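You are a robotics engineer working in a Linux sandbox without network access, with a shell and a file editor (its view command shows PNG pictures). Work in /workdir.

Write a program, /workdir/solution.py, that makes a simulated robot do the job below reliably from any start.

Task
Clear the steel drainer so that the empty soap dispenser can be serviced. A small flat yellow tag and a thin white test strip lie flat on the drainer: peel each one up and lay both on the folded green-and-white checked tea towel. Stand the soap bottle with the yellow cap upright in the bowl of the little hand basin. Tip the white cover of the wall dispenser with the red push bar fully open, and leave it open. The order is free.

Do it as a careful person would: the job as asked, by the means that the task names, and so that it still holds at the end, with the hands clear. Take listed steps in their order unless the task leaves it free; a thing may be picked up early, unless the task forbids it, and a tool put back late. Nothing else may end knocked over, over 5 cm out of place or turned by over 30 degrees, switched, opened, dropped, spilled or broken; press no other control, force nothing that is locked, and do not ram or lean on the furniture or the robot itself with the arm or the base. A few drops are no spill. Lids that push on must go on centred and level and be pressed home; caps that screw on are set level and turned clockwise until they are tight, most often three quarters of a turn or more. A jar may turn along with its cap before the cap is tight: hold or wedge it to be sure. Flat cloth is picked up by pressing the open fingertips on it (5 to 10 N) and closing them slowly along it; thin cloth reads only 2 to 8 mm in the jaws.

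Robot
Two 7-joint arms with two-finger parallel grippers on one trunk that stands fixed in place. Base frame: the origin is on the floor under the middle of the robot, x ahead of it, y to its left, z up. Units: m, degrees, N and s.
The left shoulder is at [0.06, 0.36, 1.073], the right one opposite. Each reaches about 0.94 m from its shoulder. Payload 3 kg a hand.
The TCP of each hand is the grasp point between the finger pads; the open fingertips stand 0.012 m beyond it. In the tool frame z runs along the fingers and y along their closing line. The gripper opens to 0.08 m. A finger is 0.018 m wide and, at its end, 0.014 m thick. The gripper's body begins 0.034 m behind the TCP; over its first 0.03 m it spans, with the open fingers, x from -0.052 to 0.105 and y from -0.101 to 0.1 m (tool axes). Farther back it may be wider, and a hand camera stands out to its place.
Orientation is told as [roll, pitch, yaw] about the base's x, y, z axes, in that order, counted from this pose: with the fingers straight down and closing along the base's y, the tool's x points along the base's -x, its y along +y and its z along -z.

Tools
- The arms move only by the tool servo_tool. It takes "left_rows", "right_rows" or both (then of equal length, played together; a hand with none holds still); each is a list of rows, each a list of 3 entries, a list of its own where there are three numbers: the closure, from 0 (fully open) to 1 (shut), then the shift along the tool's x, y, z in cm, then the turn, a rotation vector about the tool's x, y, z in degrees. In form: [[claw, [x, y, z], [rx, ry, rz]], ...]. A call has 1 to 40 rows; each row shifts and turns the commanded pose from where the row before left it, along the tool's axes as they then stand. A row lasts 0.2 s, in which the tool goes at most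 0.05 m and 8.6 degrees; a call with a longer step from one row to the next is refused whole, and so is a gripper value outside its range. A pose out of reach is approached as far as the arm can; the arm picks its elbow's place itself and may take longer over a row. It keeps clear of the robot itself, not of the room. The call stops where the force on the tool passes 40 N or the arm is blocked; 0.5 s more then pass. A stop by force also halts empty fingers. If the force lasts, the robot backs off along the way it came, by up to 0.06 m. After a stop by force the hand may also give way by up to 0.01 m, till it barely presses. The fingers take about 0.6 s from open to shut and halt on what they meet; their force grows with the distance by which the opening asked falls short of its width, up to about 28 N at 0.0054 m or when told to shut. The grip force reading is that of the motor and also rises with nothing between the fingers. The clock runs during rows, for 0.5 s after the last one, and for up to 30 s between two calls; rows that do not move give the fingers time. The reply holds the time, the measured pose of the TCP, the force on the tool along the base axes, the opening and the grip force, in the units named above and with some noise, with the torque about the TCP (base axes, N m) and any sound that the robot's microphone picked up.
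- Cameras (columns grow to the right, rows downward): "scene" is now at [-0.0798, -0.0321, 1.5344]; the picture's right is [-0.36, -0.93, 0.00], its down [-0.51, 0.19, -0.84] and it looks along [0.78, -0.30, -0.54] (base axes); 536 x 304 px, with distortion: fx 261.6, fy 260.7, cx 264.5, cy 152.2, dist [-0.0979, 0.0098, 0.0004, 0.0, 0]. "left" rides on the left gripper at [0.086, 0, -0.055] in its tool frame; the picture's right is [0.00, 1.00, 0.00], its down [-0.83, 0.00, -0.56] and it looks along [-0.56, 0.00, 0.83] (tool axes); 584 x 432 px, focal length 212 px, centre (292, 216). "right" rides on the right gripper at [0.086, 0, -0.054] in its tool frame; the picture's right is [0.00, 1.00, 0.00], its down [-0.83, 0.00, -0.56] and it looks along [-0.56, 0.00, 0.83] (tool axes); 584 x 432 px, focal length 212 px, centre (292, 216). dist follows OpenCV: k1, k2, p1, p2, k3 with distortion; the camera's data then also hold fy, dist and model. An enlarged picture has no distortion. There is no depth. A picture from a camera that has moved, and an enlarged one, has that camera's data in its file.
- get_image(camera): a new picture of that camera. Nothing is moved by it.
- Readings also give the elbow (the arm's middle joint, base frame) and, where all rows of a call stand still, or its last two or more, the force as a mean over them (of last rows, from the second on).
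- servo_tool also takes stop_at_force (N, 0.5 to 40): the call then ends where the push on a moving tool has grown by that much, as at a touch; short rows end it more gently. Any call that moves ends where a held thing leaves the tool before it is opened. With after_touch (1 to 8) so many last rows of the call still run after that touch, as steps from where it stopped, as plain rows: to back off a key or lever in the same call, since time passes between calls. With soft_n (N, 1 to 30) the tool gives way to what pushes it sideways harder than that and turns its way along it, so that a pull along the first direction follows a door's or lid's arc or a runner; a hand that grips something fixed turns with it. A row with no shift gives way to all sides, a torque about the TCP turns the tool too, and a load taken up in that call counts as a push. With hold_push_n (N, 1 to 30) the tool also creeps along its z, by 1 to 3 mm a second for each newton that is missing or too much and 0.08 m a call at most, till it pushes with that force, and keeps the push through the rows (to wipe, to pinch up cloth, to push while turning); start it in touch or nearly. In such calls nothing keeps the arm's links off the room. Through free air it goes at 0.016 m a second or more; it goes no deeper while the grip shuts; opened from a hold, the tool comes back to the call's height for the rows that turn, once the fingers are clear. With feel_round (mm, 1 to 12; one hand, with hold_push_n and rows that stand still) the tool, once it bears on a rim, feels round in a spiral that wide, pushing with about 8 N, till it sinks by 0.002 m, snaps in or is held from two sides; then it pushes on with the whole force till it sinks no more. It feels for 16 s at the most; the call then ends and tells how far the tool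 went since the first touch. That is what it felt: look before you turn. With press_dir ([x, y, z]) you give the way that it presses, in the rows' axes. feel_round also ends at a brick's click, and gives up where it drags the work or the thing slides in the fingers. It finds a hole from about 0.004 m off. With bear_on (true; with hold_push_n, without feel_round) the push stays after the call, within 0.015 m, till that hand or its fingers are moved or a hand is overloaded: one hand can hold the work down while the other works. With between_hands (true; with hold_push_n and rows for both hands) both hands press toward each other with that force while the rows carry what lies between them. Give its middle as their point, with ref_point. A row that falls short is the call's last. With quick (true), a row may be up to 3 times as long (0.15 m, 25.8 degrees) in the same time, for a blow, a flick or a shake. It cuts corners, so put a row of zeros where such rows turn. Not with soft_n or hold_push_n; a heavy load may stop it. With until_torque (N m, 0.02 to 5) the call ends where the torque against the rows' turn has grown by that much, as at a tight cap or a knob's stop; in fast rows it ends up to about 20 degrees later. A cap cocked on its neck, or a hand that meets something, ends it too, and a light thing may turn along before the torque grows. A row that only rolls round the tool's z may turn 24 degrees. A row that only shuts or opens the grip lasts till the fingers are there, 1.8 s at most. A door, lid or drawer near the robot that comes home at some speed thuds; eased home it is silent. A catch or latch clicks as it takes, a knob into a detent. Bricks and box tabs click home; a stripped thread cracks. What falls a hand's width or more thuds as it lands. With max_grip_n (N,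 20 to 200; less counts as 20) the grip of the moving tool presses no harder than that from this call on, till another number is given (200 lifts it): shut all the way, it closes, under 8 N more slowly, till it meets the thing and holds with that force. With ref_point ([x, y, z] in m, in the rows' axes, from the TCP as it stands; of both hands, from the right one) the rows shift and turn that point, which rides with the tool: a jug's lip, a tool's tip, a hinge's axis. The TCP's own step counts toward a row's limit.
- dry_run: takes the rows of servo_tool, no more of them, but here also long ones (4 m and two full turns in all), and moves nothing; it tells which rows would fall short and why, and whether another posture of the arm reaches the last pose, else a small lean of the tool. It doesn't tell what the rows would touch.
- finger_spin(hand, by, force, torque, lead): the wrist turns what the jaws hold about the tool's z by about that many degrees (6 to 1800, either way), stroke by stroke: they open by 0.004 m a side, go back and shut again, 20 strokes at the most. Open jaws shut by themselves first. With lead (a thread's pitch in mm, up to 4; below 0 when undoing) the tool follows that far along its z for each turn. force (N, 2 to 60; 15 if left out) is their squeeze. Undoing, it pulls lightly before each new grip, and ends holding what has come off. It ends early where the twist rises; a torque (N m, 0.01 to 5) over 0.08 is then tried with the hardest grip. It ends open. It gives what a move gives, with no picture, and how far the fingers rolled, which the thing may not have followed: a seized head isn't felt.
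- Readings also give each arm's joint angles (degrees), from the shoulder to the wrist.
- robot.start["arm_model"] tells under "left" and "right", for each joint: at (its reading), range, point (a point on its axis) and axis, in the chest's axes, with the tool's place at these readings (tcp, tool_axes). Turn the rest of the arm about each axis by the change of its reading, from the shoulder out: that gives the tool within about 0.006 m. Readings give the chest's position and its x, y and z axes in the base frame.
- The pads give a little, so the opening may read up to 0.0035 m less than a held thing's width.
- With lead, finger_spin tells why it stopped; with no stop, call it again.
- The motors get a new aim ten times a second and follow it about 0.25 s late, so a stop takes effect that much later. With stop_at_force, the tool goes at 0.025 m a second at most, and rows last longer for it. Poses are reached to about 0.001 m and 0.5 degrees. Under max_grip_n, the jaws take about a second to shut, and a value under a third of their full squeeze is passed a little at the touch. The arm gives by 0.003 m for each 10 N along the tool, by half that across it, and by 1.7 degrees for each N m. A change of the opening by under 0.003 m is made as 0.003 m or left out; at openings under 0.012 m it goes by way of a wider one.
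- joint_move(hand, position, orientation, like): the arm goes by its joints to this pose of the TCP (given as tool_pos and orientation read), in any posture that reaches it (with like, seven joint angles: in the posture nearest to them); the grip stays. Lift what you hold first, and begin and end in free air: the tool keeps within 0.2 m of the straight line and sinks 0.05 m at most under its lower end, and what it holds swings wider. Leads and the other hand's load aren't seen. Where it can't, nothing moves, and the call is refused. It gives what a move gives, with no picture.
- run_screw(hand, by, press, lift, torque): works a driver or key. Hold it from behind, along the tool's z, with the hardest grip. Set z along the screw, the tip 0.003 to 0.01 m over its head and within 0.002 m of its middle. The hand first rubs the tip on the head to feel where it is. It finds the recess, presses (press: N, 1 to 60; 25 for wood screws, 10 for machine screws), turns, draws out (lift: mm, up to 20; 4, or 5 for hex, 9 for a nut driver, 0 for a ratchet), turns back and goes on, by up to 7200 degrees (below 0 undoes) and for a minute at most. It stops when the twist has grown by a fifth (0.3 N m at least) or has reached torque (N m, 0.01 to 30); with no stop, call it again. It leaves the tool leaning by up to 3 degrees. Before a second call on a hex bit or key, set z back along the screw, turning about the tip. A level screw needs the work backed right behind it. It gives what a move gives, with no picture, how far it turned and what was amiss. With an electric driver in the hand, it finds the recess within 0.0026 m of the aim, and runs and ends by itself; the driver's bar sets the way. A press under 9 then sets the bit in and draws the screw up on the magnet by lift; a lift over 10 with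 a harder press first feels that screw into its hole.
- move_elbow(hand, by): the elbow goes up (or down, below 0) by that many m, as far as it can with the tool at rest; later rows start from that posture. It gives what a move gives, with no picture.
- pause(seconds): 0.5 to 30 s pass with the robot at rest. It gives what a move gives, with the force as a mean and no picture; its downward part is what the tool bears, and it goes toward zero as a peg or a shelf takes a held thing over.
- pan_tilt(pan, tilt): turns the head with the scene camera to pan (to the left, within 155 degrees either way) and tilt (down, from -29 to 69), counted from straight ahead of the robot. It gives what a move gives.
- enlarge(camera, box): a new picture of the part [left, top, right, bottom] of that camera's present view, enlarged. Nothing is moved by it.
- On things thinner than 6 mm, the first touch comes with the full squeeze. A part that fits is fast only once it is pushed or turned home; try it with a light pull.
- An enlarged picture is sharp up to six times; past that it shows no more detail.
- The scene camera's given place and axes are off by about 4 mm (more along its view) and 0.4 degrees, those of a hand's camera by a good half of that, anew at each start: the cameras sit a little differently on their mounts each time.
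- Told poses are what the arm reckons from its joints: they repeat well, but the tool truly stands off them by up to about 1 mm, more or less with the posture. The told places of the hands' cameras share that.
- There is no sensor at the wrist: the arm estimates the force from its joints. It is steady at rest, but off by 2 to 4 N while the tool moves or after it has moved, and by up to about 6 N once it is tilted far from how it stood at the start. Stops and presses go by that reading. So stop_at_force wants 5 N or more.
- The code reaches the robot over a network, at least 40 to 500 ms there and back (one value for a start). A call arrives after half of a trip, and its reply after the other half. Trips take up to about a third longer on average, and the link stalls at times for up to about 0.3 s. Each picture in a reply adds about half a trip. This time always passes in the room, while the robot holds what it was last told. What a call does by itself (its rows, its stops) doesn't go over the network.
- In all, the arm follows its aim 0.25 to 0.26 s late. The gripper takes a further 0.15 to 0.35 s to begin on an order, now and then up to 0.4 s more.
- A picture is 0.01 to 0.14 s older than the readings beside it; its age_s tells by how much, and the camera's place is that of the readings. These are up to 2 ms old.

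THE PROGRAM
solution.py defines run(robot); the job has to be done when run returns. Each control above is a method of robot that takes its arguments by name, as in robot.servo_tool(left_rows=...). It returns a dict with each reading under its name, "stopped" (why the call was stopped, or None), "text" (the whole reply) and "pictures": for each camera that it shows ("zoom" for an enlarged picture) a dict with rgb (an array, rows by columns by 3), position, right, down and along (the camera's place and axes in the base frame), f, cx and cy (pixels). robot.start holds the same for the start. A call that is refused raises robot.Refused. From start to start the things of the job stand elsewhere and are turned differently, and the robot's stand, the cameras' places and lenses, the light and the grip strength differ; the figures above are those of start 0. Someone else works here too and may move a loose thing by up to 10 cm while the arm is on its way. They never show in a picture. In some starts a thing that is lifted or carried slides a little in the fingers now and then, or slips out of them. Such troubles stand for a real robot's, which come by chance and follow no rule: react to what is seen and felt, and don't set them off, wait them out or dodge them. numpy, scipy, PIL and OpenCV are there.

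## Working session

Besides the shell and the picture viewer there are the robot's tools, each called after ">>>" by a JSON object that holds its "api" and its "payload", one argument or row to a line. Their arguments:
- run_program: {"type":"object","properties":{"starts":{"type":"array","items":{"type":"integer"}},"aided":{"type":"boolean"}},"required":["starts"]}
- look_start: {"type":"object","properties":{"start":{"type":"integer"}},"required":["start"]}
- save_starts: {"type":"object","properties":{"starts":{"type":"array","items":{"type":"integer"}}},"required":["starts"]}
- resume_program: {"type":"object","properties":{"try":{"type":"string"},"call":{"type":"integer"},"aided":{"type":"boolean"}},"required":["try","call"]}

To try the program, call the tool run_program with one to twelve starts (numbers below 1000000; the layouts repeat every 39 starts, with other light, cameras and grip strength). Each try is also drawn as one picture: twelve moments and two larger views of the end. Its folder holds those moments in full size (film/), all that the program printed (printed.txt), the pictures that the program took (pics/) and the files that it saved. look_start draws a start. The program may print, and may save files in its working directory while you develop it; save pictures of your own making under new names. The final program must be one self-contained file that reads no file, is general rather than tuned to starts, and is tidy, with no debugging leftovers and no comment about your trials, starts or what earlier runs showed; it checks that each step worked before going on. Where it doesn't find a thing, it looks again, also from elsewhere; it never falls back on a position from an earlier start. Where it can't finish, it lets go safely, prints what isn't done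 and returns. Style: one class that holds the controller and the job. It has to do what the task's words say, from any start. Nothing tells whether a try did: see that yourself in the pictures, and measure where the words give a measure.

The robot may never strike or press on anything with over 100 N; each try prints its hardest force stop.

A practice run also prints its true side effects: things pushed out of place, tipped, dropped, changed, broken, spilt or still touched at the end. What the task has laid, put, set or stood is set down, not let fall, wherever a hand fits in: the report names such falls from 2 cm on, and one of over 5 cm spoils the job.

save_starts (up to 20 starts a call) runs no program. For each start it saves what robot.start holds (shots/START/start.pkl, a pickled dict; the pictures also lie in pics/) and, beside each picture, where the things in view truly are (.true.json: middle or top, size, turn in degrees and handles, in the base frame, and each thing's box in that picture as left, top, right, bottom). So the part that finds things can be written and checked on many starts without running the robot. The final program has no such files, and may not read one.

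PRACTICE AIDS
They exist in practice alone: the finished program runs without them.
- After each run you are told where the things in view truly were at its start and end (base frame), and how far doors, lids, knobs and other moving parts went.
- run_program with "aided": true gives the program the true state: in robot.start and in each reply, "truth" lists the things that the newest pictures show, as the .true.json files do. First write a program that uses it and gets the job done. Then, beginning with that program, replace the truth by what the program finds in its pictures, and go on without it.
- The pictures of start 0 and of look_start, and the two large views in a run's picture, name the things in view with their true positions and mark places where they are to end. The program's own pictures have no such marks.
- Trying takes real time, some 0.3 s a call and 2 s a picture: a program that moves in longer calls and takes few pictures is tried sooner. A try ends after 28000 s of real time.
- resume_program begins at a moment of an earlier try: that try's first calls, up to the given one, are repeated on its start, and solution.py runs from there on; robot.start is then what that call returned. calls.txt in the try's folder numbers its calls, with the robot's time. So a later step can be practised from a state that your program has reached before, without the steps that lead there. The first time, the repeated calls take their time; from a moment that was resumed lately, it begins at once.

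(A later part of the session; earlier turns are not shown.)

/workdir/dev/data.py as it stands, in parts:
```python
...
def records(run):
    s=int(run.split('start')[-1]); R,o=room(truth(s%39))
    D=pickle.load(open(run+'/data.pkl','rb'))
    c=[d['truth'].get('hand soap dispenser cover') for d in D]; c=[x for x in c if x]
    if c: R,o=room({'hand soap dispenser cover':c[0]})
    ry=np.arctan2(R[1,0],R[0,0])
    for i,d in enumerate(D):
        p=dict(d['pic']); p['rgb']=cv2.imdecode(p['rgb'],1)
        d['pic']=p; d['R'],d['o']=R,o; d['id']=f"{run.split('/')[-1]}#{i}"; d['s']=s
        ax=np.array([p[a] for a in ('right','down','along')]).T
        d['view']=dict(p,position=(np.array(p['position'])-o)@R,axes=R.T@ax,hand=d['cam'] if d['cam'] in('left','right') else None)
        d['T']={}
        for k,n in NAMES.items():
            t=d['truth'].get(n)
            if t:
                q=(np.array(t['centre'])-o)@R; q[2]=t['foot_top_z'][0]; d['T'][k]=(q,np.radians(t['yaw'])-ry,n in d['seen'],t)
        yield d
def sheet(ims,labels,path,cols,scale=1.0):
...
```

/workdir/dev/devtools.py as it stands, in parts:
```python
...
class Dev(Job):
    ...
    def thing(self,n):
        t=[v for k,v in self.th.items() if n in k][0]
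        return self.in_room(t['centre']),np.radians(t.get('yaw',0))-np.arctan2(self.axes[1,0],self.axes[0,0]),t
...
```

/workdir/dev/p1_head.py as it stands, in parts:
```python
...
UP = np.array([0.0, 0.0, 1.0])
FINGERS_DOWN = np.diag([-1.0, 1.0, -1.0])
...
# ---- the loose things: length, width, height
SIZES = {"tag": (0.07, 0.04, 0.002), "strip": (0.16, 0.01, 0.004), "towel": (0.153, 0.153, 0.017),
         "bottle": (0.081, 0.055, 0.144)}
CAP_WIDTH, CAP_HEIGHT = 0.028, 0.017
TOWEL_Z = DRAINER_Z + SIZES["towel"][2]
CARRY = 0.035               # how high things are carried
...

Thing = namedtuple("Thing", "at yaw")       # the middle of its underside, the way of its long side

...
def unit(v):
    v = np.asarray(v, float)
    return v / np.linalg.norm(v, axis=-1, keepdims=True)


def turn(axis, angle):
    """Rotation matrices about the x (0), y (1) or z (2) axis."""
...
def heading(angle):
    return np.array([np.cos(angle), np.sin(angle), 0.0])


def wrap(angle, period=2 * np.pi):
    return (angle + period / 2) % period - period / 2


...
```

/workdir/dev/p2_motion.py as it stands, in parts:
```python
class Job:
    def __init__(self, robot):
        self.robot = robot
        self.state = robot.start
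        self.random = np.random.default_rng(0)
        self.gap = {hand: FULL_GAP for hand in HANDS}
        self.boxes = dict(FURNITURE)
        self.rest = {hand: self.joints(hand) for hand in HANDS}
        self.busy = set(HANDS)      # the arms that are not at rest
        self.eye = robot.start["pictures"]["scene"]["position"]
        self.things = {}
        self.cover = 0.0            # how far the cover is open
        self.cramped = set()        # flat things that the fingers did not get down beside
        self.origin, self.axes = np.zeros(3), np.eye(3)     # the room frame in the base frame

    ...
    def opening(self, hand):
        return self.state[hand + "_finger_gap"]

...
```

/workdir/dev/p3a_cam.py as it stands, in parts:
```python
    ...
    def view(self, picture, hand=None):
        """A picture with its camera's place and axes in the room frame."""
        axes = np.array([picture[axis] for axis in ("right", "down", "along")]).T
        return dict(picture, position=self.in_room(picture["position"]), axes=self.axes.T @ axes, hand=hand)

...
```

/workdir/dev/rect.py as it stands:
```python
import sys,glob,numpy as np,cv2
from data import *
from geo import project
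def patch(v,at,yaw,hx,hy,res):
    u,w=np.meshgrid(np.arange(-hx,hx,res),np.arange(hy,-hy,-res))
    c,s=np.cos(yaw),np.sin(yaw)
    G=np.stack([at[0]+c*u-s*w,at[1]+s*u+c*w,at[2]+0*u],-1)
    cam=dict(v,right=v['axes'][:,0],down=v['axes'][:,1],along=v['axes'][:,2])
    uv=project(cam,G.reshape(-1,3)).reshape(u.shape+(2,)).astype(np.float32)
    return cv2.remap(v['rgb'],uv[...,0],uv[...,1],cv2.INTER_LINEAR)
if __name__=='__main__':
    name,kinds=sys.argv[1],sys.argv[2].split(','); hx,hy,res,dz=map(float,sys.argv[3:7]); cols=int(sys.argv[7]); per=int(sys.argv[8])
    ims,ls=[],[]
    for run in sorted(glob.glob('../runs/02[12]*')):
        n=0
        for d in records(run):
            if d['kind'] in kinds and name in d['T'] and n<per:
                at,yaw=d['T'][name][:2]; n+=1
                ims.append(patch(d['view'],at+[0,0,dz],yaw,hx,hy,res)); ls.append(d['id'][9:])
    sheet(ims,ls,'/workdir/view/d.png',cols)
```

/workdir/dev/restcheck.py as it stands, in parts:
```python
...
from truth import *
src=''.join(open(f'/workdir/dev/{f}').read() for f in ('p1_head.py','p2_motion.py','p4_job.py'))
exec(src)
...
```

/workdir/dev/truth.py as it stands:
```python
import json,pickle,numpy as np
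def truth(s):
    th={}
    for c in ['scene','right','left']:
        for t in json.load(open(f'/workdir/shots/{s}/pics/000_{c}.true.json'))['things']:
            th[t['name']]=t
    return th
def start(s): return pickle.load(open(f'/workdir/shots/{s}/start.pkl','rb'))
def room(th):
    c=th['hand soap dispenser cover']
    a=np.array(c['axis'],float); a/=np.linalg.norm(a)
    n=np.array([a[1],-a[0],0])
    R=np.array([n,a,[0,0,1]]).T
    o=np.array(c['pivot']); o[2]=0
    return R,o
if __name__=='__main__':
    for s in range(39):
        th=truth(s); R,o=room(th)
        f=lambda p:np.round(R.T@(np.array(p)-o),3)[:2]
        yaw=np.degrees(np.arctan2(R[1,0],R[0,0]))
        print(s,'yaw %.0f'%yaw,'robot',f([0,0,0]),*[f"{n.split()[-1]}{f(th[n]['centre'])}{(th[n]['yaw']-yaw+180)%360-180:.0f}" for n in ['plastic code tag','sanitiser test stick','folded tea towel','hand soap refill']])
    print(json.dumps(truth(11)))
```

View /workdir/view/a.png

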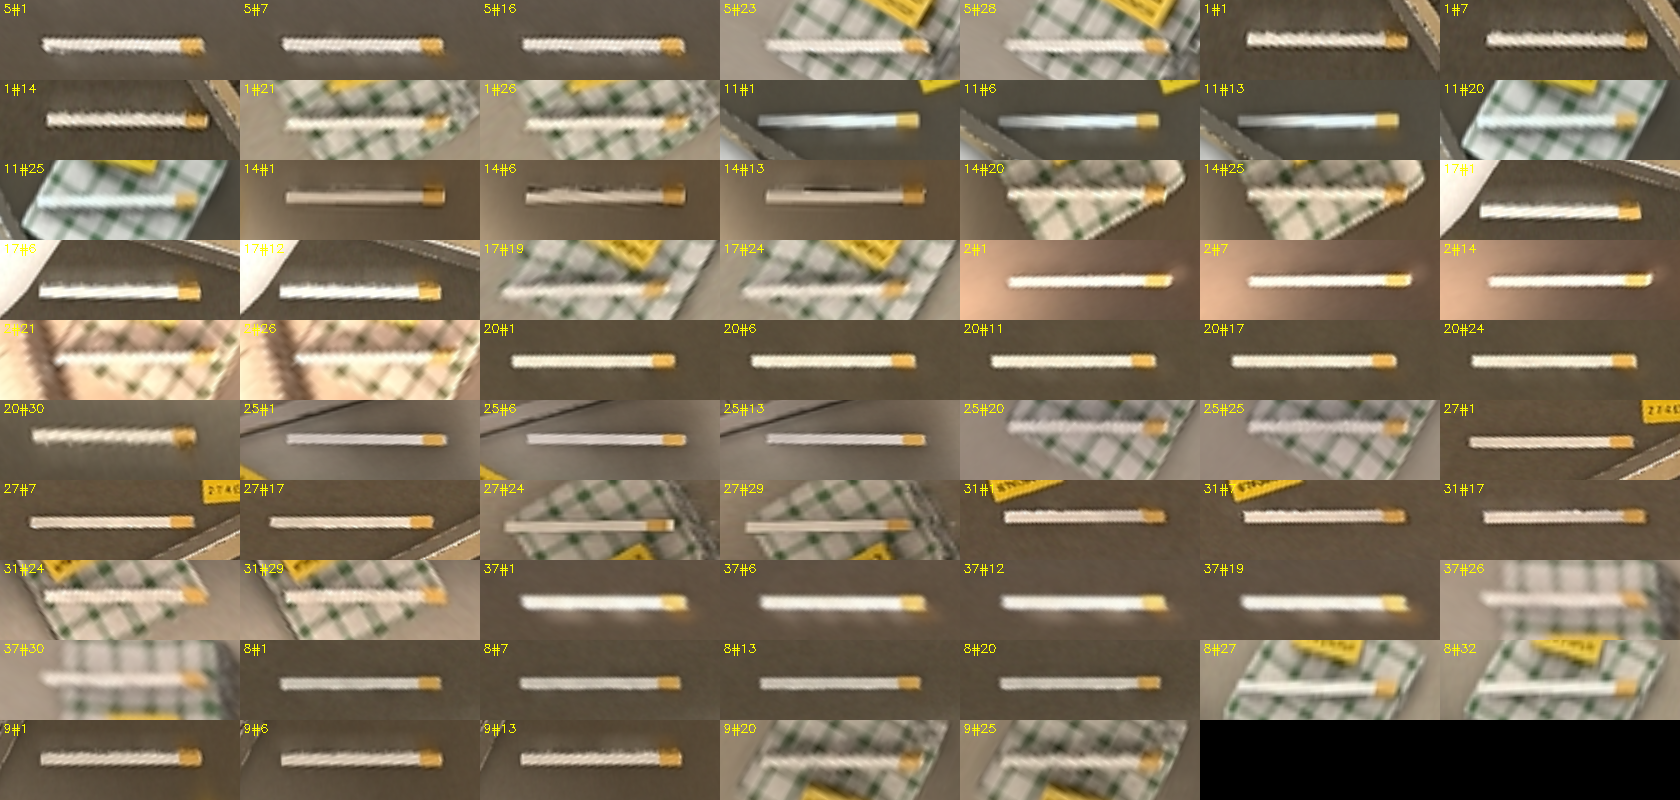

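View /workdir/view/b.png

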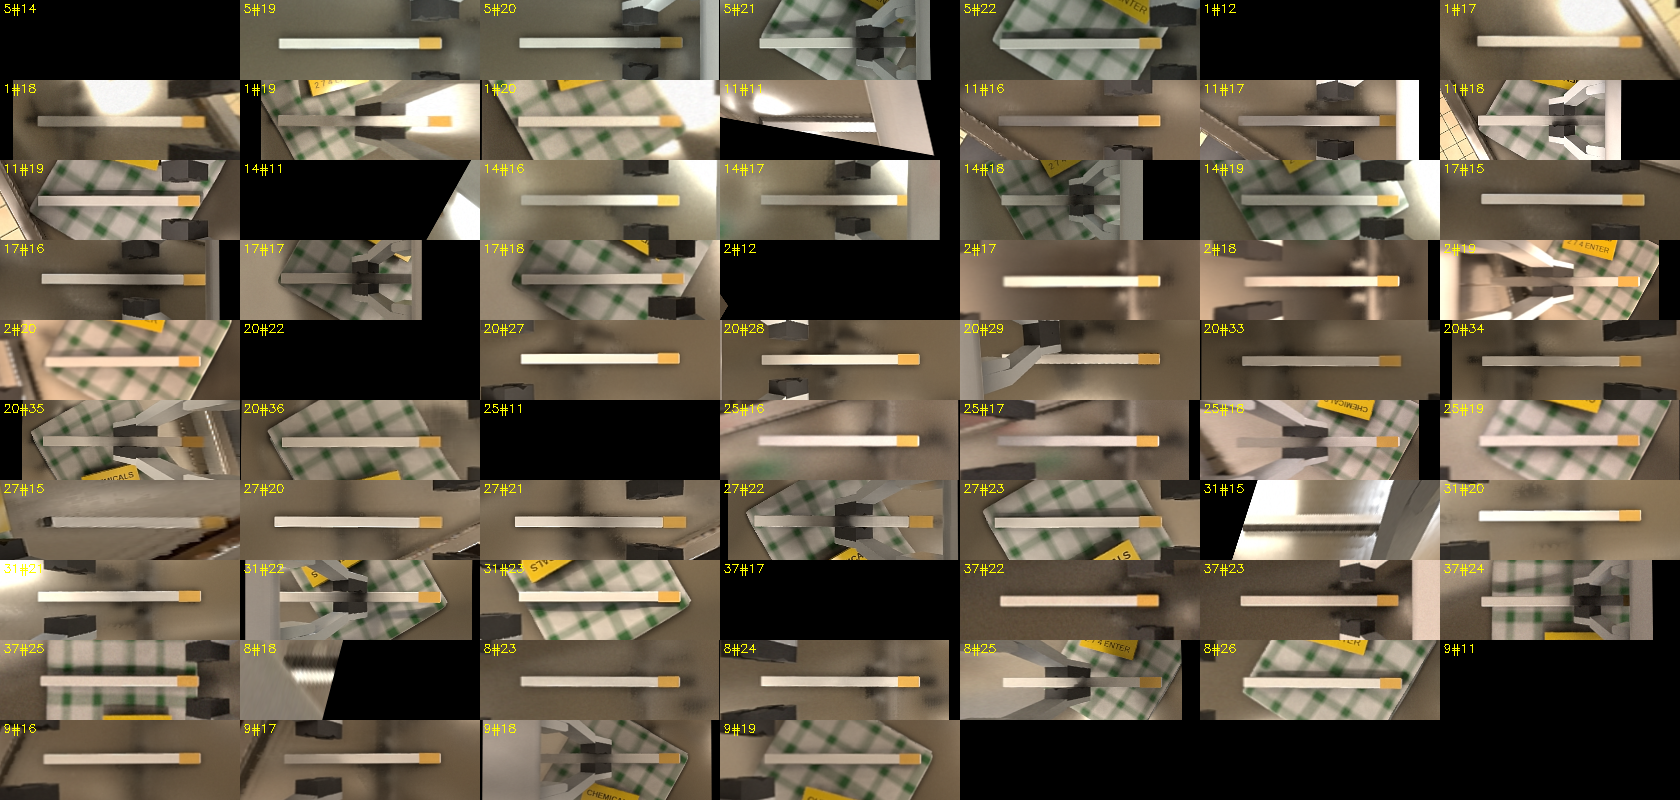

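```bash
cd /workdir/dev; cat > cache.py <<'EOF'
from data import *
import os
def load_all(pattern='../runs/02[12]*'):
    out=[]
    for run in sorted(glob.glob(pattern)): out+=list(records(run))
    return out
EOF
python - <<'EOF'
from cache import *
from rect import patch
D=load_all()
H=[d for d in D if d['view']['hand'] and d['kind'] in('after tag','after strip','look towel') and 'towel' in d['T'] and np.linalg.norm(d['view']['position']-d['T']['towel'][0])<0.25]
S=[d for d in D if d['kind']=='towel']
print(len(H),len(S))
ims=[];ls=[]
for G in (H,S):
  for dz in (0.005,0.008,0.011,0.014,0.017):
    P=np.array([patch(d['view'],d['T']['towel'][0]+[0,0,dz],d['T']['towel'][1],0.11,0.11,0.0007) for d in G]).astype(np.float32)
    P[P.sum(-1)==0]=np.nan
    m=np.nanmedian(P,0); g=np.log(m[...,1]+8)-np.log(m[...,0]+8)
    print(dz,np.std(g[60:250,60:250]))
    ims.append(m); ls.append(str(dz))
    if G is H and dz==0.011:
        x=np.arange(-0.11,0.11,0.0007)
        from scipy.signal import find_peaks
        for ax,sg in ((0,1),(1,-1)):
            pr=cv2.GaussianBlur(np.take(g,range(60,250),ax).mean(ax)[None],(0,0),2)[0]; pk=find_peaks(pr,prominence=0.01)[0]; print(ax,np.round(sg*x[pk],4),np.round(pr[pk]-np.median(pr),3))
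sheet(ims,ls,'/workdir/view/d.png',5)
L=[d for d in D if d['view']['hand']]
ims=[];ls=[]
for lo,hi in ((0,0.003),(0.007,0.012),(0.022,0.029),(0.036,0.042),(0.052,0.058),(0.066,0.072)):
    G=[d['view']['rgb'] for d in L if lo<=d['state'][d['cam']+'_finger_gap']<=hi]
    print(lo,len(G)); ims.append(np.median(G,0)); ls.append(str((lo,hi)))
sheet(ims,ls,'/workdir/view/a.png',3)
print({k:v for k,v in L[0]['pic'].items() if k!='rgb'}); print({k:v for k,v in S[0]['pic'].items() if k!='rgb'})
print(set((d['pic']['f'],d['pic']['cx'],d['pic']['cy'],d['pic']['rgb'].shape) for d in L))
from truth import start
print({k:v for k,v in start(3)['pictures']['scene'].items() if k!='rgb'})
EOF
```

```text
53 72
0.005 0.06672761
0.008 0.07145588
0.011 0.06975386
0 [-0.0673 -0.0323 -0.0008  0.0321  0.0664] [0.116 0.064 0.105 0.097 0.12 ]
1 [ 0.0582  0.0253 -0.009  -0.0412 -0.0734] [0.101 0.078 0.103 0.076 0.138]
0.014 0.06347772
0.017 0.053083204
0.005 0.03252098
0.008 0.031286057
0.011 0.02928893
0.014 0.029249763
0.017 0.028392088
0 36
0.007 14
0.022 28
0.036 12
0.052 34
0.066 28
{'position': array([ 0.7052, -0.5153,  1.1728]), 'right': array([-2.562e-01,  9.666e-01, -5.000e-04]), 'down': array([0.6334, 0.1683, 0.7553]), 'along': array([ 0.7302,  0.1932, -0.6554]), 'f': 211.6, 'cx': 292.0, 'cy': 216.0, 'age_s': 0.029}
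{'position': array([-0.0749, -0.0199,  1.5382]), 'right': array([-0.218 , -0.9759,  0.    ]), 'down': array([-0.4954,  0.1107, -0.8616]), 'along': array([ 0.8409, -0.1878, -0.5076]), 'f': 1618.6, 'cx': 261.4, 'cy': 154.3, 'age_s': 0.023}
{(211.6, 292.0, 216.0, (432, 584, 3))}
{'position': array([-0.0813, -0.039 ,  1.5391]), 'right': array([-0.4262, -0.9046,  0.    ]), 'down': array([-0.452 ,  0.213 , -0.8662]), 'along': array([ 0.7836, -0.3692, -0.4997]), 'f': 263.5, 'cx': 264.5, 'cy': 152.2, 'fy': 262.6, 'dist': array([-0.0979,  0.0098,  0.0004,  0.    ,  0.    ]), 'model': 'radial', 'age_s': 0.022}
```

View /workdir/view/d.png

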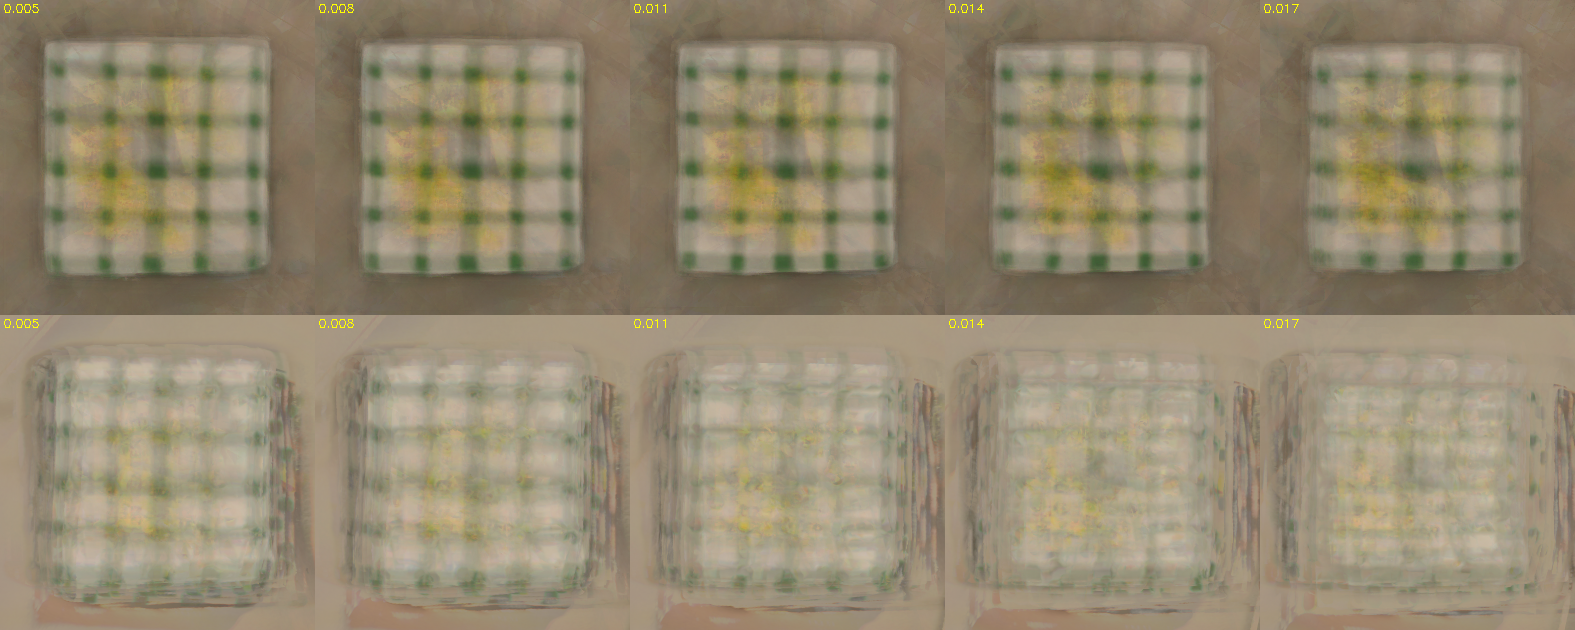

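View /workdir/view/a.png

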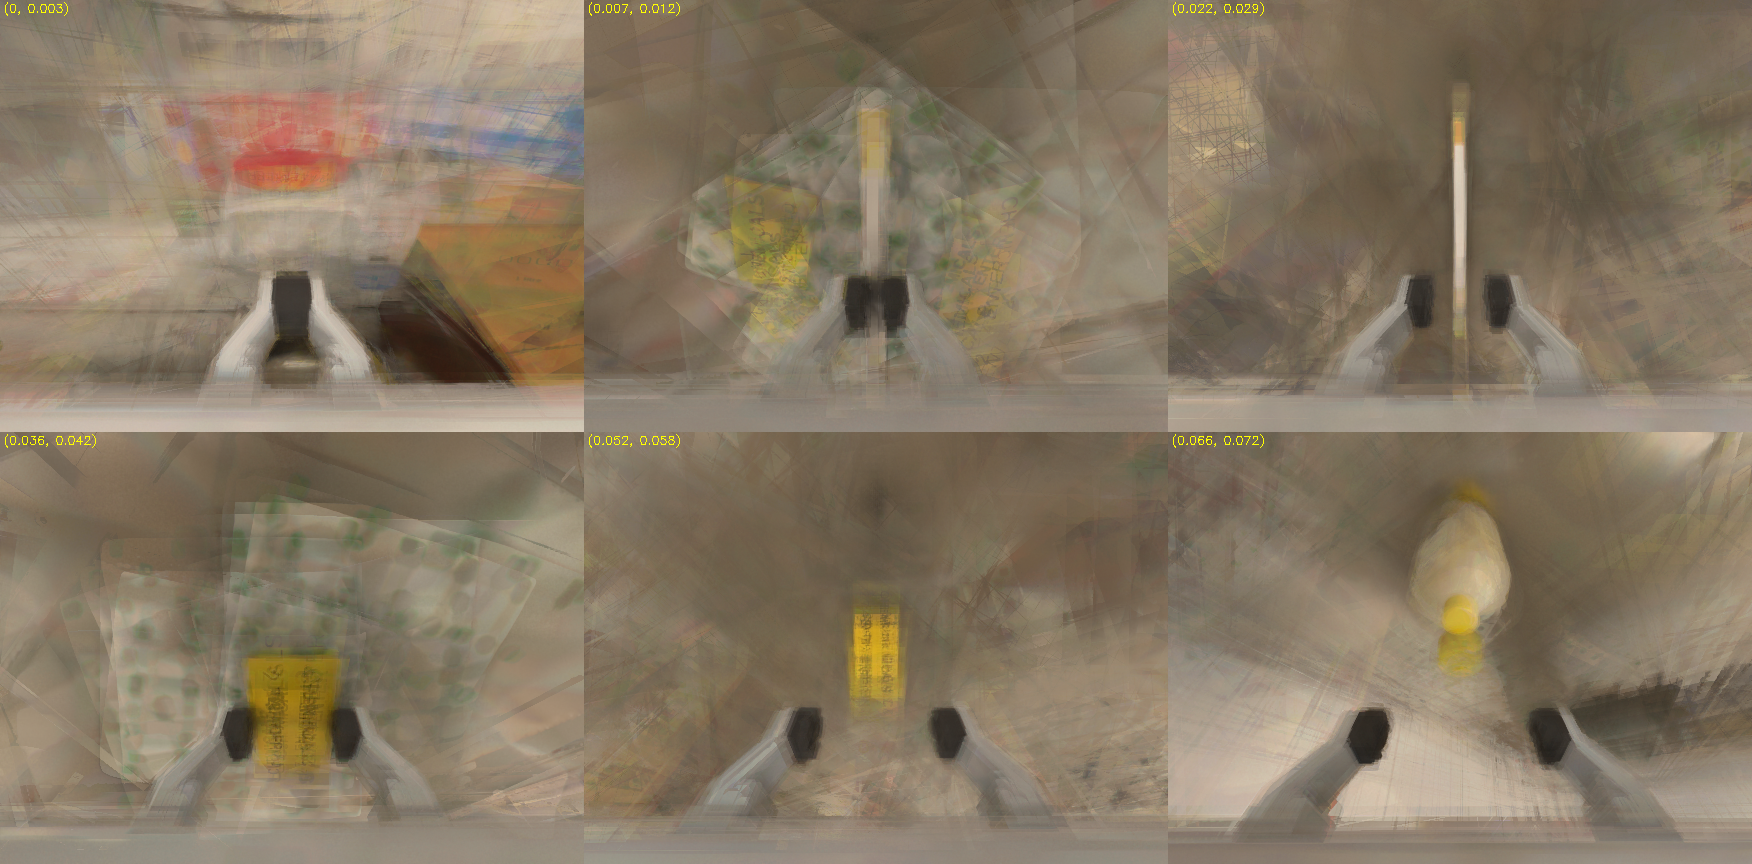

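```bash
cd /workdir/dev; cat > p1b_vision.py <<'EOF'

# ---------------------------------------------------------------------- finding things in pictures

def project(view, points):
    local = (points - view["position"]) @ view["axes"]
    return view["f"] * local[..., :2] / np.maximum(local[..., 2:], 1e-3) + [view["cx"], view["cy"]]


def sights(view, pixels):
    """The lines of sight through pixels."""
    flat = (np.asarray(pixels, float) - [view["cx"], view["cy"]]) / view["f"]
    return unit(np.concatenate([flat, np.ones_like(flat[..., :1])], -1) @ view["axes"].T)


def shades(rgb):
    """Measures of colour whose contrasts depend on neither the exposure nor the colour cast."""
    r, g, b = np.log(np.moveaxis(rgb, -1, 0) + np.float32(10))
    return {"yellow": (r + g) / 2 - b, "green": g - r, "white": b, "red": r - g, "blue": b - r}


def edge(shade, contrast, weight, start, end, count, margin, reverse=0.0):
    """A clue across a straight edge that has the thing to its left."""
    points = np.linspace(start, end, 2 * count + 1)[1::2]
    out = margin * unit([end[1] - start[1], start[0] - end[0]])
    return Clue(shade, contrast, reverse, weight, points - out, points + out)


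def clues(name, margin):
    """What a thing looks like from above, probed so far to either side of its edges."""
    if name == "bottle":
        rim = heading(np.radians(np.arange(24) * 15 - 37.5))[:, :2].reshape(4, 6, 2)
        return [Clue("yellow", 0.35, 0, 0.25, arc * (CAP_WIDTH / 2 - margin), arc * (CAP_WIDTH / 2 + margin)) for arc in rim]
    x, y = np.array(SIZES[name][:2]) / 2
    corners = [(x, -y), (x, y), (-x, y), (-x, -y), (x, -y)]
    sides = list(zip(corners, corners[1:]))
    if name == "tag":
        return [edge("yellow", 0.45, 0.25, *side, 5, margin) for side in sides]
    if name == "strip":
        pad = x - STRIP_PAD
        return [edge("yellow", 0.2, 0.1, *sides[0], 1, margin), edge("yellow", 0.2, 0.1, (x, y), (pad, y), 2, margin),
                edge("yellow", 0.2, 0.15, (pad, y), (pad, -y), 1, margin), edge("yellow", 0.2, 0.1, (pad, -y), (x, -y), 2, margin),
                edge("white", 0.1, 0.23, (pad, y), (-x, y), 9, margin, 0.6), edge("white", 0.1, 0.09, *sides[2], 1, margin, 0.6),
                edge("white", 0.1, 0.23, (-x, -y), (pad, -y), 9, margin, 0.6)]
    crossings = np.array(list(product(*TOWEL_STRIPES)))
    inward = np.where(crossings > 0, -1, 1) * np.diff(TOWEL_STRIPES).mean() / 2
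    return [Clue("green", 0.08, 0, 0.4, crossings, crossings + inward * axis) for axis in ((1, 0), (0, 1))] + [
        edge("white", 0.1, 0.05, *side, 4, margin, 1) for side in sides]


def match(view, name, around, radius, yaws, step):
    """How well a thing fits the picture at the places of a level grid: scores, best yaws, places."""
    height, thickness = LOOKS[name][:2]
    count, border = int(radius / step), int((SIZES[name][0] * 0.6 + SIZES[name][1] * 0.2 + 0.02) / step)
    ticks = np.arange(-count - border, count + border + 1) * step
    grid = np.stack(np.broadcast_arrays(ticks[:, None], ticks, height), -1) + around
    sight = around + height * UP - view["position"]
    rgb = cv2.GaussianBlur(view["rgb"], (0, 0), 0.3 + 0.4 * step * view["f"] / np.linalg.norm(sight))
    pixels = project(view, grid).astype(np.float32)
    top = cv2.remap(rgb.astype(np.float32), pixels, None, cv2.INTER_LINEAR)
    top[cv2.remap(view["free"], pixels, None, cv2.INTER_NEAREST) == 0] = np.nan
    maps = shades(top)
    skew = thickness / 2 * sight[:2] / sight[2]

    def window(values, offset):
        i, j = border + np.clip(np.round(offset / step).astype(int), -border, border)
        return values[i:i + 2 * count + 1, j:j + 2 * count + 1]

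    scores = np.zeros((len(yaws), 2 * count + 1, 2 * count + 1), np.float32)
    for score, yaw in zip(scores, yaws):
        R = turn(2, yaw)[:2, :2]
        for clue in clues(name, 1.6 * step):
            total = 0
            for inner, outer in zip(clue.inner @ R.T, clue.outer @ R.T):
                grown = skew * np.sign((outer - inner) @ skew)
                seen = np.tanh((window(maps[clue.shade], inner + grown) - window(maps[clue.shade], outer + grown)) / clue.contrast)
                seen = np.maximum(seen, -clue.reverse * seen)
                total = total + np.where(np.isnan(seen), HIDDEN, seen)
            score += clue.weight * np.log(np.maximum(total / len(clue.inner), 0.05))
    return np.exp(scores.max(0)), yaws[scores.argmax(0)], window(grid, np.zeros(2)) - height * UP


def candidates(view, name, around, radius):
    """The likeliest places of a thing near a point, each with its score, best first."""
    period, yaw_step, step = LOOKS[name][2:]
    score, yaw, at = match(view, name, around, radius, np.radians(np.arange(0, period, yaw_step)), step)
    peaks = np.argwhere(score == cv2.dilate(score, np.ones((21, 21))))
    peaks = peaks[np.argsort(-score[tuple(peaks.T)])[:3]]
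    return [(score[i, j], Thing(at[i, j], yaw[i, j])) for i, j in peaks]


def sharpen(view, name, thing):
    """The exact place of a thing that was roughly found."""
    _, yaw_step, step = LOOKS[name][2:]
    yaws = thing.yaw + np.radians(yaw_step) * np.linspace(-1, 1, 1 if name == "bottle" else 11)
    score, yaw, at = match(view, name, thing.at, 2.5 * step, yaws, step / 3)
    best = np.unravel_index(score.argmax(), score.shape)
    return Thing(at[best], yaw[best]), score[best]
EOF
python - <<'EOF'
import re
s=open('p1_head.py').read()
s=s.replace('''"towel": (0.153, 0.153, 0.017),''','''"towel": (0.156, 0.16, 0.017),''')
s=s.replace('''TOWEL_Z = ''','''STRIP_PAD = 0.022           # the length of its orange end
TOWEL_STRIPES = ((-0.069, -0.034, 0.0, 0.034, 0.069), (-0.075, -0.042, -0.009, 0.026, 0.06))
# how each is sought: height and thickness of what is seen, turn after which it looks the same, step in turn and in place
LOOKS = {"tag": (0.001, 0.002, 180, 10, 0.0025), "strip": (0.002, 0.004, 360, 4, 0.002),
         "towel": (0.008, 0, 360, 7.5, 0.003), "bottle": (0.1355, CAP_HEIGHT, 1, 1, 0.002)}
HIDDEN = 0.4                # what a clue counts for where it is out of sight
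TOWEL_Z = ''')
s=s.replace('''Thing = namedtuple''','''Clue = namedtuple("Clue", "shade contrast reverse weight inner outer")
Thing = namedtuple''')
s=s.replace('''    return np.array([np.cos(angle), np.sin(angle), 0.0])''','''    return np.stack([np.cos(angle), np.sin(angle), 0.0 * angle], -1)''')
open('p1_head.py','w').write(s)
EOF
cat > vis.py <<'EOF'
exec(open('/workdir/dev/p1_head.py').read()+open('/workdir/dev/p1b_vision.py').read())
def free(d):
    v=d['view']; m=np.ones(v['rgb'].shape[:2],np.uint8)
    if v['hand']:
        h=v['hand']; st=d['state']; gap=st[h+'_finger_gap']
        R=d['R'].T@Rotation.from_euler('xyz',st[h+'_orientation'],degrees=True).as_matrix()@FINGERS_DOWN; p=(np.array(st[h+'_tool_pos'])-d['o'])@d['R']
        parts=[[(x,s*(gap/2+y),z) for x in (-0.011,0.011) for y,z in ((-0.001,0.014),(0.016,0.014),(-0.001,-0.014),(0.008,-0.036),(0.036,-0.036))] for s in (-1,1)]
        parts.append([(x,y,z) for x in (-0.05,0.022) for y in (-0.15,0.15) for z in (-0.032,-0.06)])
        for P in parts:
            cv2.fillConvexPoly(m,cv2.convexHull(np.clip(project(v,p+np.array(P)@R.T),-3000,3000).astype(np.int32)),0)
    v['free']=m
    return v
EOF
python - <<'EOF'
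from cache import *
from vis import *
D=[d for d in load_all('../runs/022_start[12]') if d['view']['hand']]
ims=[]
for d in D[::2][:12]:
    v=free(d); im=v['rgb'].copy(); cs,_=cv2.findContours(v['free'],cv2.RETR_LIST,cv2.CHAIN_APPROX_SIMPLE); cv2.drawContours(im,cs,-1,(255,0,255),1); ims.append(im)
sheet(ims,['']*12,'/workdir/view/a.png',4,0.8)
EOF
```

```text
(no output)
```

View /workdir/view/a.png

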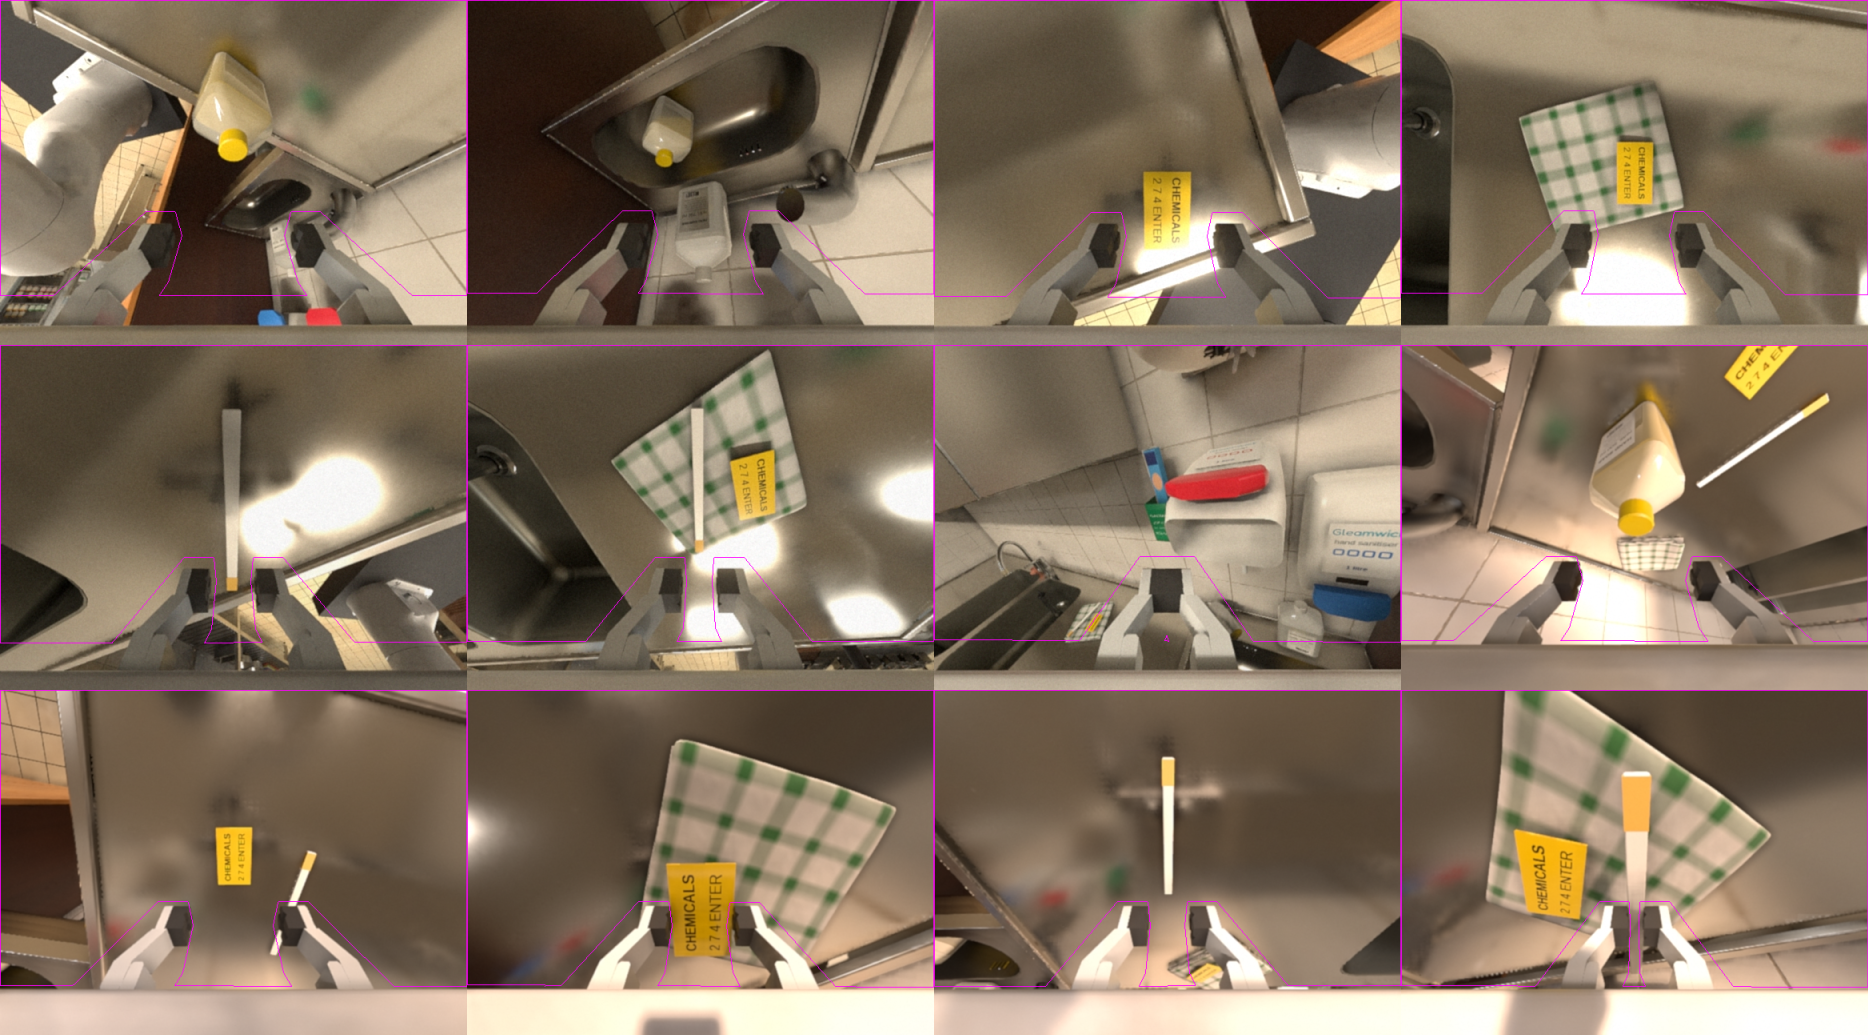

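```bash
cd /workdir/dev; cat > evalhand.py <<'EOF'
import sys,time
from cache import *
from vis import *
np.set_printoptions(precision=1,suppress=True)
pat=sys.argv[2] if len(sys.argv)>2 else '../runs/02[12]*'
rng=np.random.default_rng(0)
name=sys.argv[1]
kinds={'tag':['look tag','after tag'],'strip':['look strip','after strip'],'towel':['look towel','after tag','after strip'],'bottle':['look bottle','after bottle']}[name]
rows=[]
for d in load_all(pat):
    if d['kind'] in kinds and name in d['T']:
        v=free(d); at,yaw=d['T'][name][:2]; t0=time.time()
        c=candidates(v,name,at+np.append(rng.uniform(-0.02,0.02,2),0),0.13)
        th,fs=sharpen(v,name,c[0][1]); e=(th.at-at)@turn(2,yaw)*1000
        false=[s for s,t in c if np.linalg.norm(t.at-at)>0.02]
        rows.append((c[0][0],f"{d['id'][9:]:7}{d['kind']:13} s {c[0][0]:.2f} fine {fs:.2f} false {max(false+[0]):.2f} err {e[0]:.1f} {e[1]:.1f} yaw {np.degrees(wrap(th.yaw-yaw,np.radians(max(LOOKS[name][2],180)))):.1f} t {time.time()-t0:.1f}",np.hypot(*e[:2]),max(false+[0]),fs))
print(name,len(rows),'err median %.1f'%np.median([r[2] for r in rows]),'score median %.2f'%np.median([r[0] for r in rows]))
show=set()
for k,sg in ((0,1),(2,-1),(3,-1),(4,1)): show|=set(r[1] for r in sorted(rows,key=lambda r:sg*r[k])[:4])
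print('\n'.join(sorted(show)))
EOF
export OMP_NUM_THREADS=1; (python evalhand.py tag; python evalhand.py bottle;python evalhand.py towel) > /tmp/a.txt 2>&1 & python evalhand.py strip; wait; cat /tmp/a.txt
```

```text
strip 42 err median 2.5 score median 0.99
1#18   look strip    s 0.86 fine 0.75 false 0.74 err 4.7 -1.7 yaw -0.2 t 0.2
1#20   after strip   s 0.99 fine 0.78 false 0.82 err 0.2 -1.4 yaw -0.2 t 0.2
11#17  look strip    s 0.76 fine 0.72 false 0.62 err 1.3 -1.0 yaw 0.2 t 0.3
11#19  after strip   s 1.00 fine 0.97 false 0.79 err -0.9 -0.1 yaw 0.2 t 0.2
17#16  look strip    s 0.66 fine 0.66 false 0.60 err 2.2 0.9 yaw -0.4 t 0.2
2#18   look strip    s 0.80 fine 0.61 false 0.68 err 1.3 -0.2 yaw 0.2 t 0.2
2#20   after strip   s 0.96 fine 0.68 false 0.75 err 2.1 -1.2 yaw 0.2 t 0.2
20#29  after strip   s 0.79 fine 0.73 false 0.73 err -0.8 0.3 yaw 2.0 t 0.3
27#21  look strip    s 0.86 fine 0.73 false 0.74 err 5.2 -1.2 yaw 0.0 t 0.3
31#20  look strip    s 0.99 fine 0.88 false 0.73 err -0.1 4.5 yaw 1.4 t 0.2
31#23  after strip   s 1.00 fine 0.94 false 0.78 err -0.8 4.7 yaw 0.4 t 0.2
5#22   after strip   s 0.99 fine 0.92 false 0.79 err 0.6 -4.3 yaw 0.4 t 0.4
9#17   look strip    s 0.96 fine 0.69 false 0.60 err 3.3 1.0 yaw 0.0 t 0.3
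tag 56 err median 2.4 score median 0.99
1#11   look tag      s 0.86 fine 0.71 false 0.46 err 0.1 -0.5 yaw -1.0 t 0.1
17#11  after tag     s 0.66 fine 0.67 false 0.40 err 3.5 1.8 yaw 0.0 t 0.0
25#10  look tag      s 0.93 fine 0.87 false 0.43 err 0.5 0.8 yaw 1.0 t 0.0
25#12  after tag     s 0.63 fine 0.63 false 0.40 err -0.6 2.2 yaw 0.0 t 0.0
27#12  look tag      s 0.98 fine 0.90 false 0.41 err 0.4 -4.9 yaw 1.0 t 0.0
31#11  look tag      s 1.00 fine 0.96 false 0.45 err 1.4 -3.4 yaw 0.0 t 0.1
31#14  look tag      s 0.99 fine 0.95 false 0.40 err -0.1 5.5 yaw -2.0 t 0.1
31#16  after tag     s 0.99 fine 0.94 false 0.40 err 0.9 5.5 yaw 2.0 t 0.1
37#11  after tag     s 0.40 fine 0.40 false 0.40 err -53.4 35.4 yaw 76.0 t 0.1
37#16  look tag      s 0.86 fine 0.57 false 0.40 err -0.9 -1.0 yaw -2.0 t 0.0
8#11   look tag      s 0.84 fine 0.71 false 0.45 err 2.6 -0.6 yaw 0.0 t 0.0
8#12   after tag     s 0.66 fine 0.62 false 0.40 err 2.1 -0.6 yaw 1.0 t 0.0
bottle 42 err median 4.2 score median 0.97
1#5    look bottle   s 0.95 fine 0.83 false 0.40 err 2.2 -6.5 yaw 3.0 t 0.0
11#5   after bottle  s 0.99 fine 0.84 false 0.83 err -0.0 2.1 yaw 62.0 t 0.0
14#5   after bottle  s 0.99 fine 0.89 false 0.67 err -3.9 2.2 yaw 20.0 t 0.0
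17#4   look bottle   s 0.95 fine 0.88 false 0.40 err -5.2 -4.5 yaw -9.0 t 0.0
2#4    look bottle   s 0.97 fine 0.49 false 0.64 err -0.8 1.4 yaw 12.0 t 0.0
2#5    look bottle   s 0.87 fine 0.30 false 0.57 err -1.1 2.0 yaw 12.0 t 0.0
20#5   after bottle  s 0.87 fine 0.73 false 0.41 err 4.2 6.1 yaw -13.0 t 0.0
37#3   look bottle   s 0.80 fine 0.48 false 0.46 err -0.7 -4.5 yaw 26.0 t 0.0
37#4   look bottle   s 0.79 fine 0.49 false 0.46 err -1.0 -5.2 yaw 26.0 t 0.0
5#6    after bottle  s 0.99 fine 0.91 false 0.40 err -0.8 -7.0 yaw -55.0 t 0.0
8#5    look bottle   s 0.94 fine 0.38 false 0.61 err -3.7 0.5 yaw -88.0 t 0.0
9#3    look bottle   s 0.78 fine 0.47 false 0.46 err 1.1 -0.7 yaw -23.0 t 0.0
9#4    look bottle   s 0.69 fine 0.25 false 0.42 err 3.5 -2.9 yaw -23.0 t 0.0
towel 55 err median 3.9 score median 0.73
11#18  look towel    s 0.61 fine 0.62 false 0.00 err 1.5 2.5 yaw -1.0 t 0.3
14#11  look towel    s 0.77 fine 0.77 false 0.67 err -2.5 -3.1 yaw 0.0 t 0.2
17#11  after tag     s 0.67 fine 0.61 false 0.53 err -2.3 -18.0 yaw 89.0 t 0.2
20#22  look towel    s 0.68 fine 0.72 false 0.56 err 1.6 -18.4 yaw -180.0 t 0.2
20#29  after strip   s 0.50 fine 0.51 false 0.40 err 1.5 -3.0 yaw -3.0 t 0.2
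20#35  look towel    s 0.61 fine 0.67 false 0.52 err 1.0 -2.2 yaw -1.5 t 0.2
20#36  after strip   s 0.71 fine 0.78 false 0.47 err 0.4 -17.6 yaw -180.0 t 0.2
25#12  after tag     s 0.80 fine 0.83 false 0.75 err -2.8 -0.8 yaw -1.0 t 0.2
27#22  look towel    s 0.62 fine 0.62 false 0.58 err -10.5 -13.3 yaw 87.0 t 0.2
31#15  look towel    s 0.61 fine 0.63 false 0.52 err 1.9 -9.8 yaw -2.0 t 0.2
8#12   after tag     s 0.73 fine 0.78 false 0.63 err 1.3 -0.7 yaw -2.0 t 0.2
8#18   look towel    s 0.74 fine 0.75 false 0.74 err 36.7 -3.8 yaw -3.5 t 0.2
```

```bash
cd /workdir/dev; python - <<'EOF'
from truth import *
from data import sheet
import cv2
ims=[];ls=[]
for s in range(0,12):
    p=start(s)['pictures']['right' if s%2 else 'left']
    im=cv2.resize(p['rgb'][250:432,100:484],None,fx=1.6,fy=1.6,interpolation=cv2.INTER_CUBIC)
    ims.append(im); ls.append(f"{s} f{p['f']}")
sheet(ims,ls,'/workdir/view/a.png',3)
import numpy as np
from scipy.spatial.transform import Rotation
for s in range(6):
    st=start(s)
    for h in('left','right'):
        R=Rotation.from_euler('xyz',st[h+'_orientation'],degrees=True).as_matrix()@np.diag([-1,1,-1]); p=st['pictures'][h]
        print(s,h,np.round((p['position']-np.array(st[h+'_tool_pos']))@R,4),np.round(p['along']@R,3),p['f'])
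EOF
```

```text
0 left [ 0.0858  0.0003 -0.0547] [-0.562  0.002  0.827] 211.6
0 right [ 0.0855 -0.0001 -0.0542] [-0.562  0.002  0.827] 211.6
1 left [ 0.0852 -0.0004 -0.0552] [-0.562 -0.     0.827] 211.6
1 right [ 0.0857 -0.0004 -0.0546] [-0.562 -0.001  0.827] 211.6
2 left [ 0.0854  0.0003 -0.055 ] [-0.562  0.     0.827] 211.6
2 right [ 0.0855 -0.0002 -0.0542] [-0.562  0.001  0.827] 211.6
3 left [ 0.0859  0.0003 -0.055 ] [-0.563  0.     0.827] 211.6
3 right [ 0.0855  0.0001 -0.0546] [-0.563  0.001  0.826] 211.6
4 left [ 0.0856 -0.0002 -0.0549] [-0.562  0.001  0.827] 211.6
4 right [ 0.086  -0.     -0.0543] [-0.563  0.     0.826] 211.6
5 left [ 0.0858  0.0001 -0.0548] [-0.562  0.001  0.827] 211.6
5 right [ 0.0857 -0.     -0.0543] [-0.562  0.002  0.827] 211.6
```

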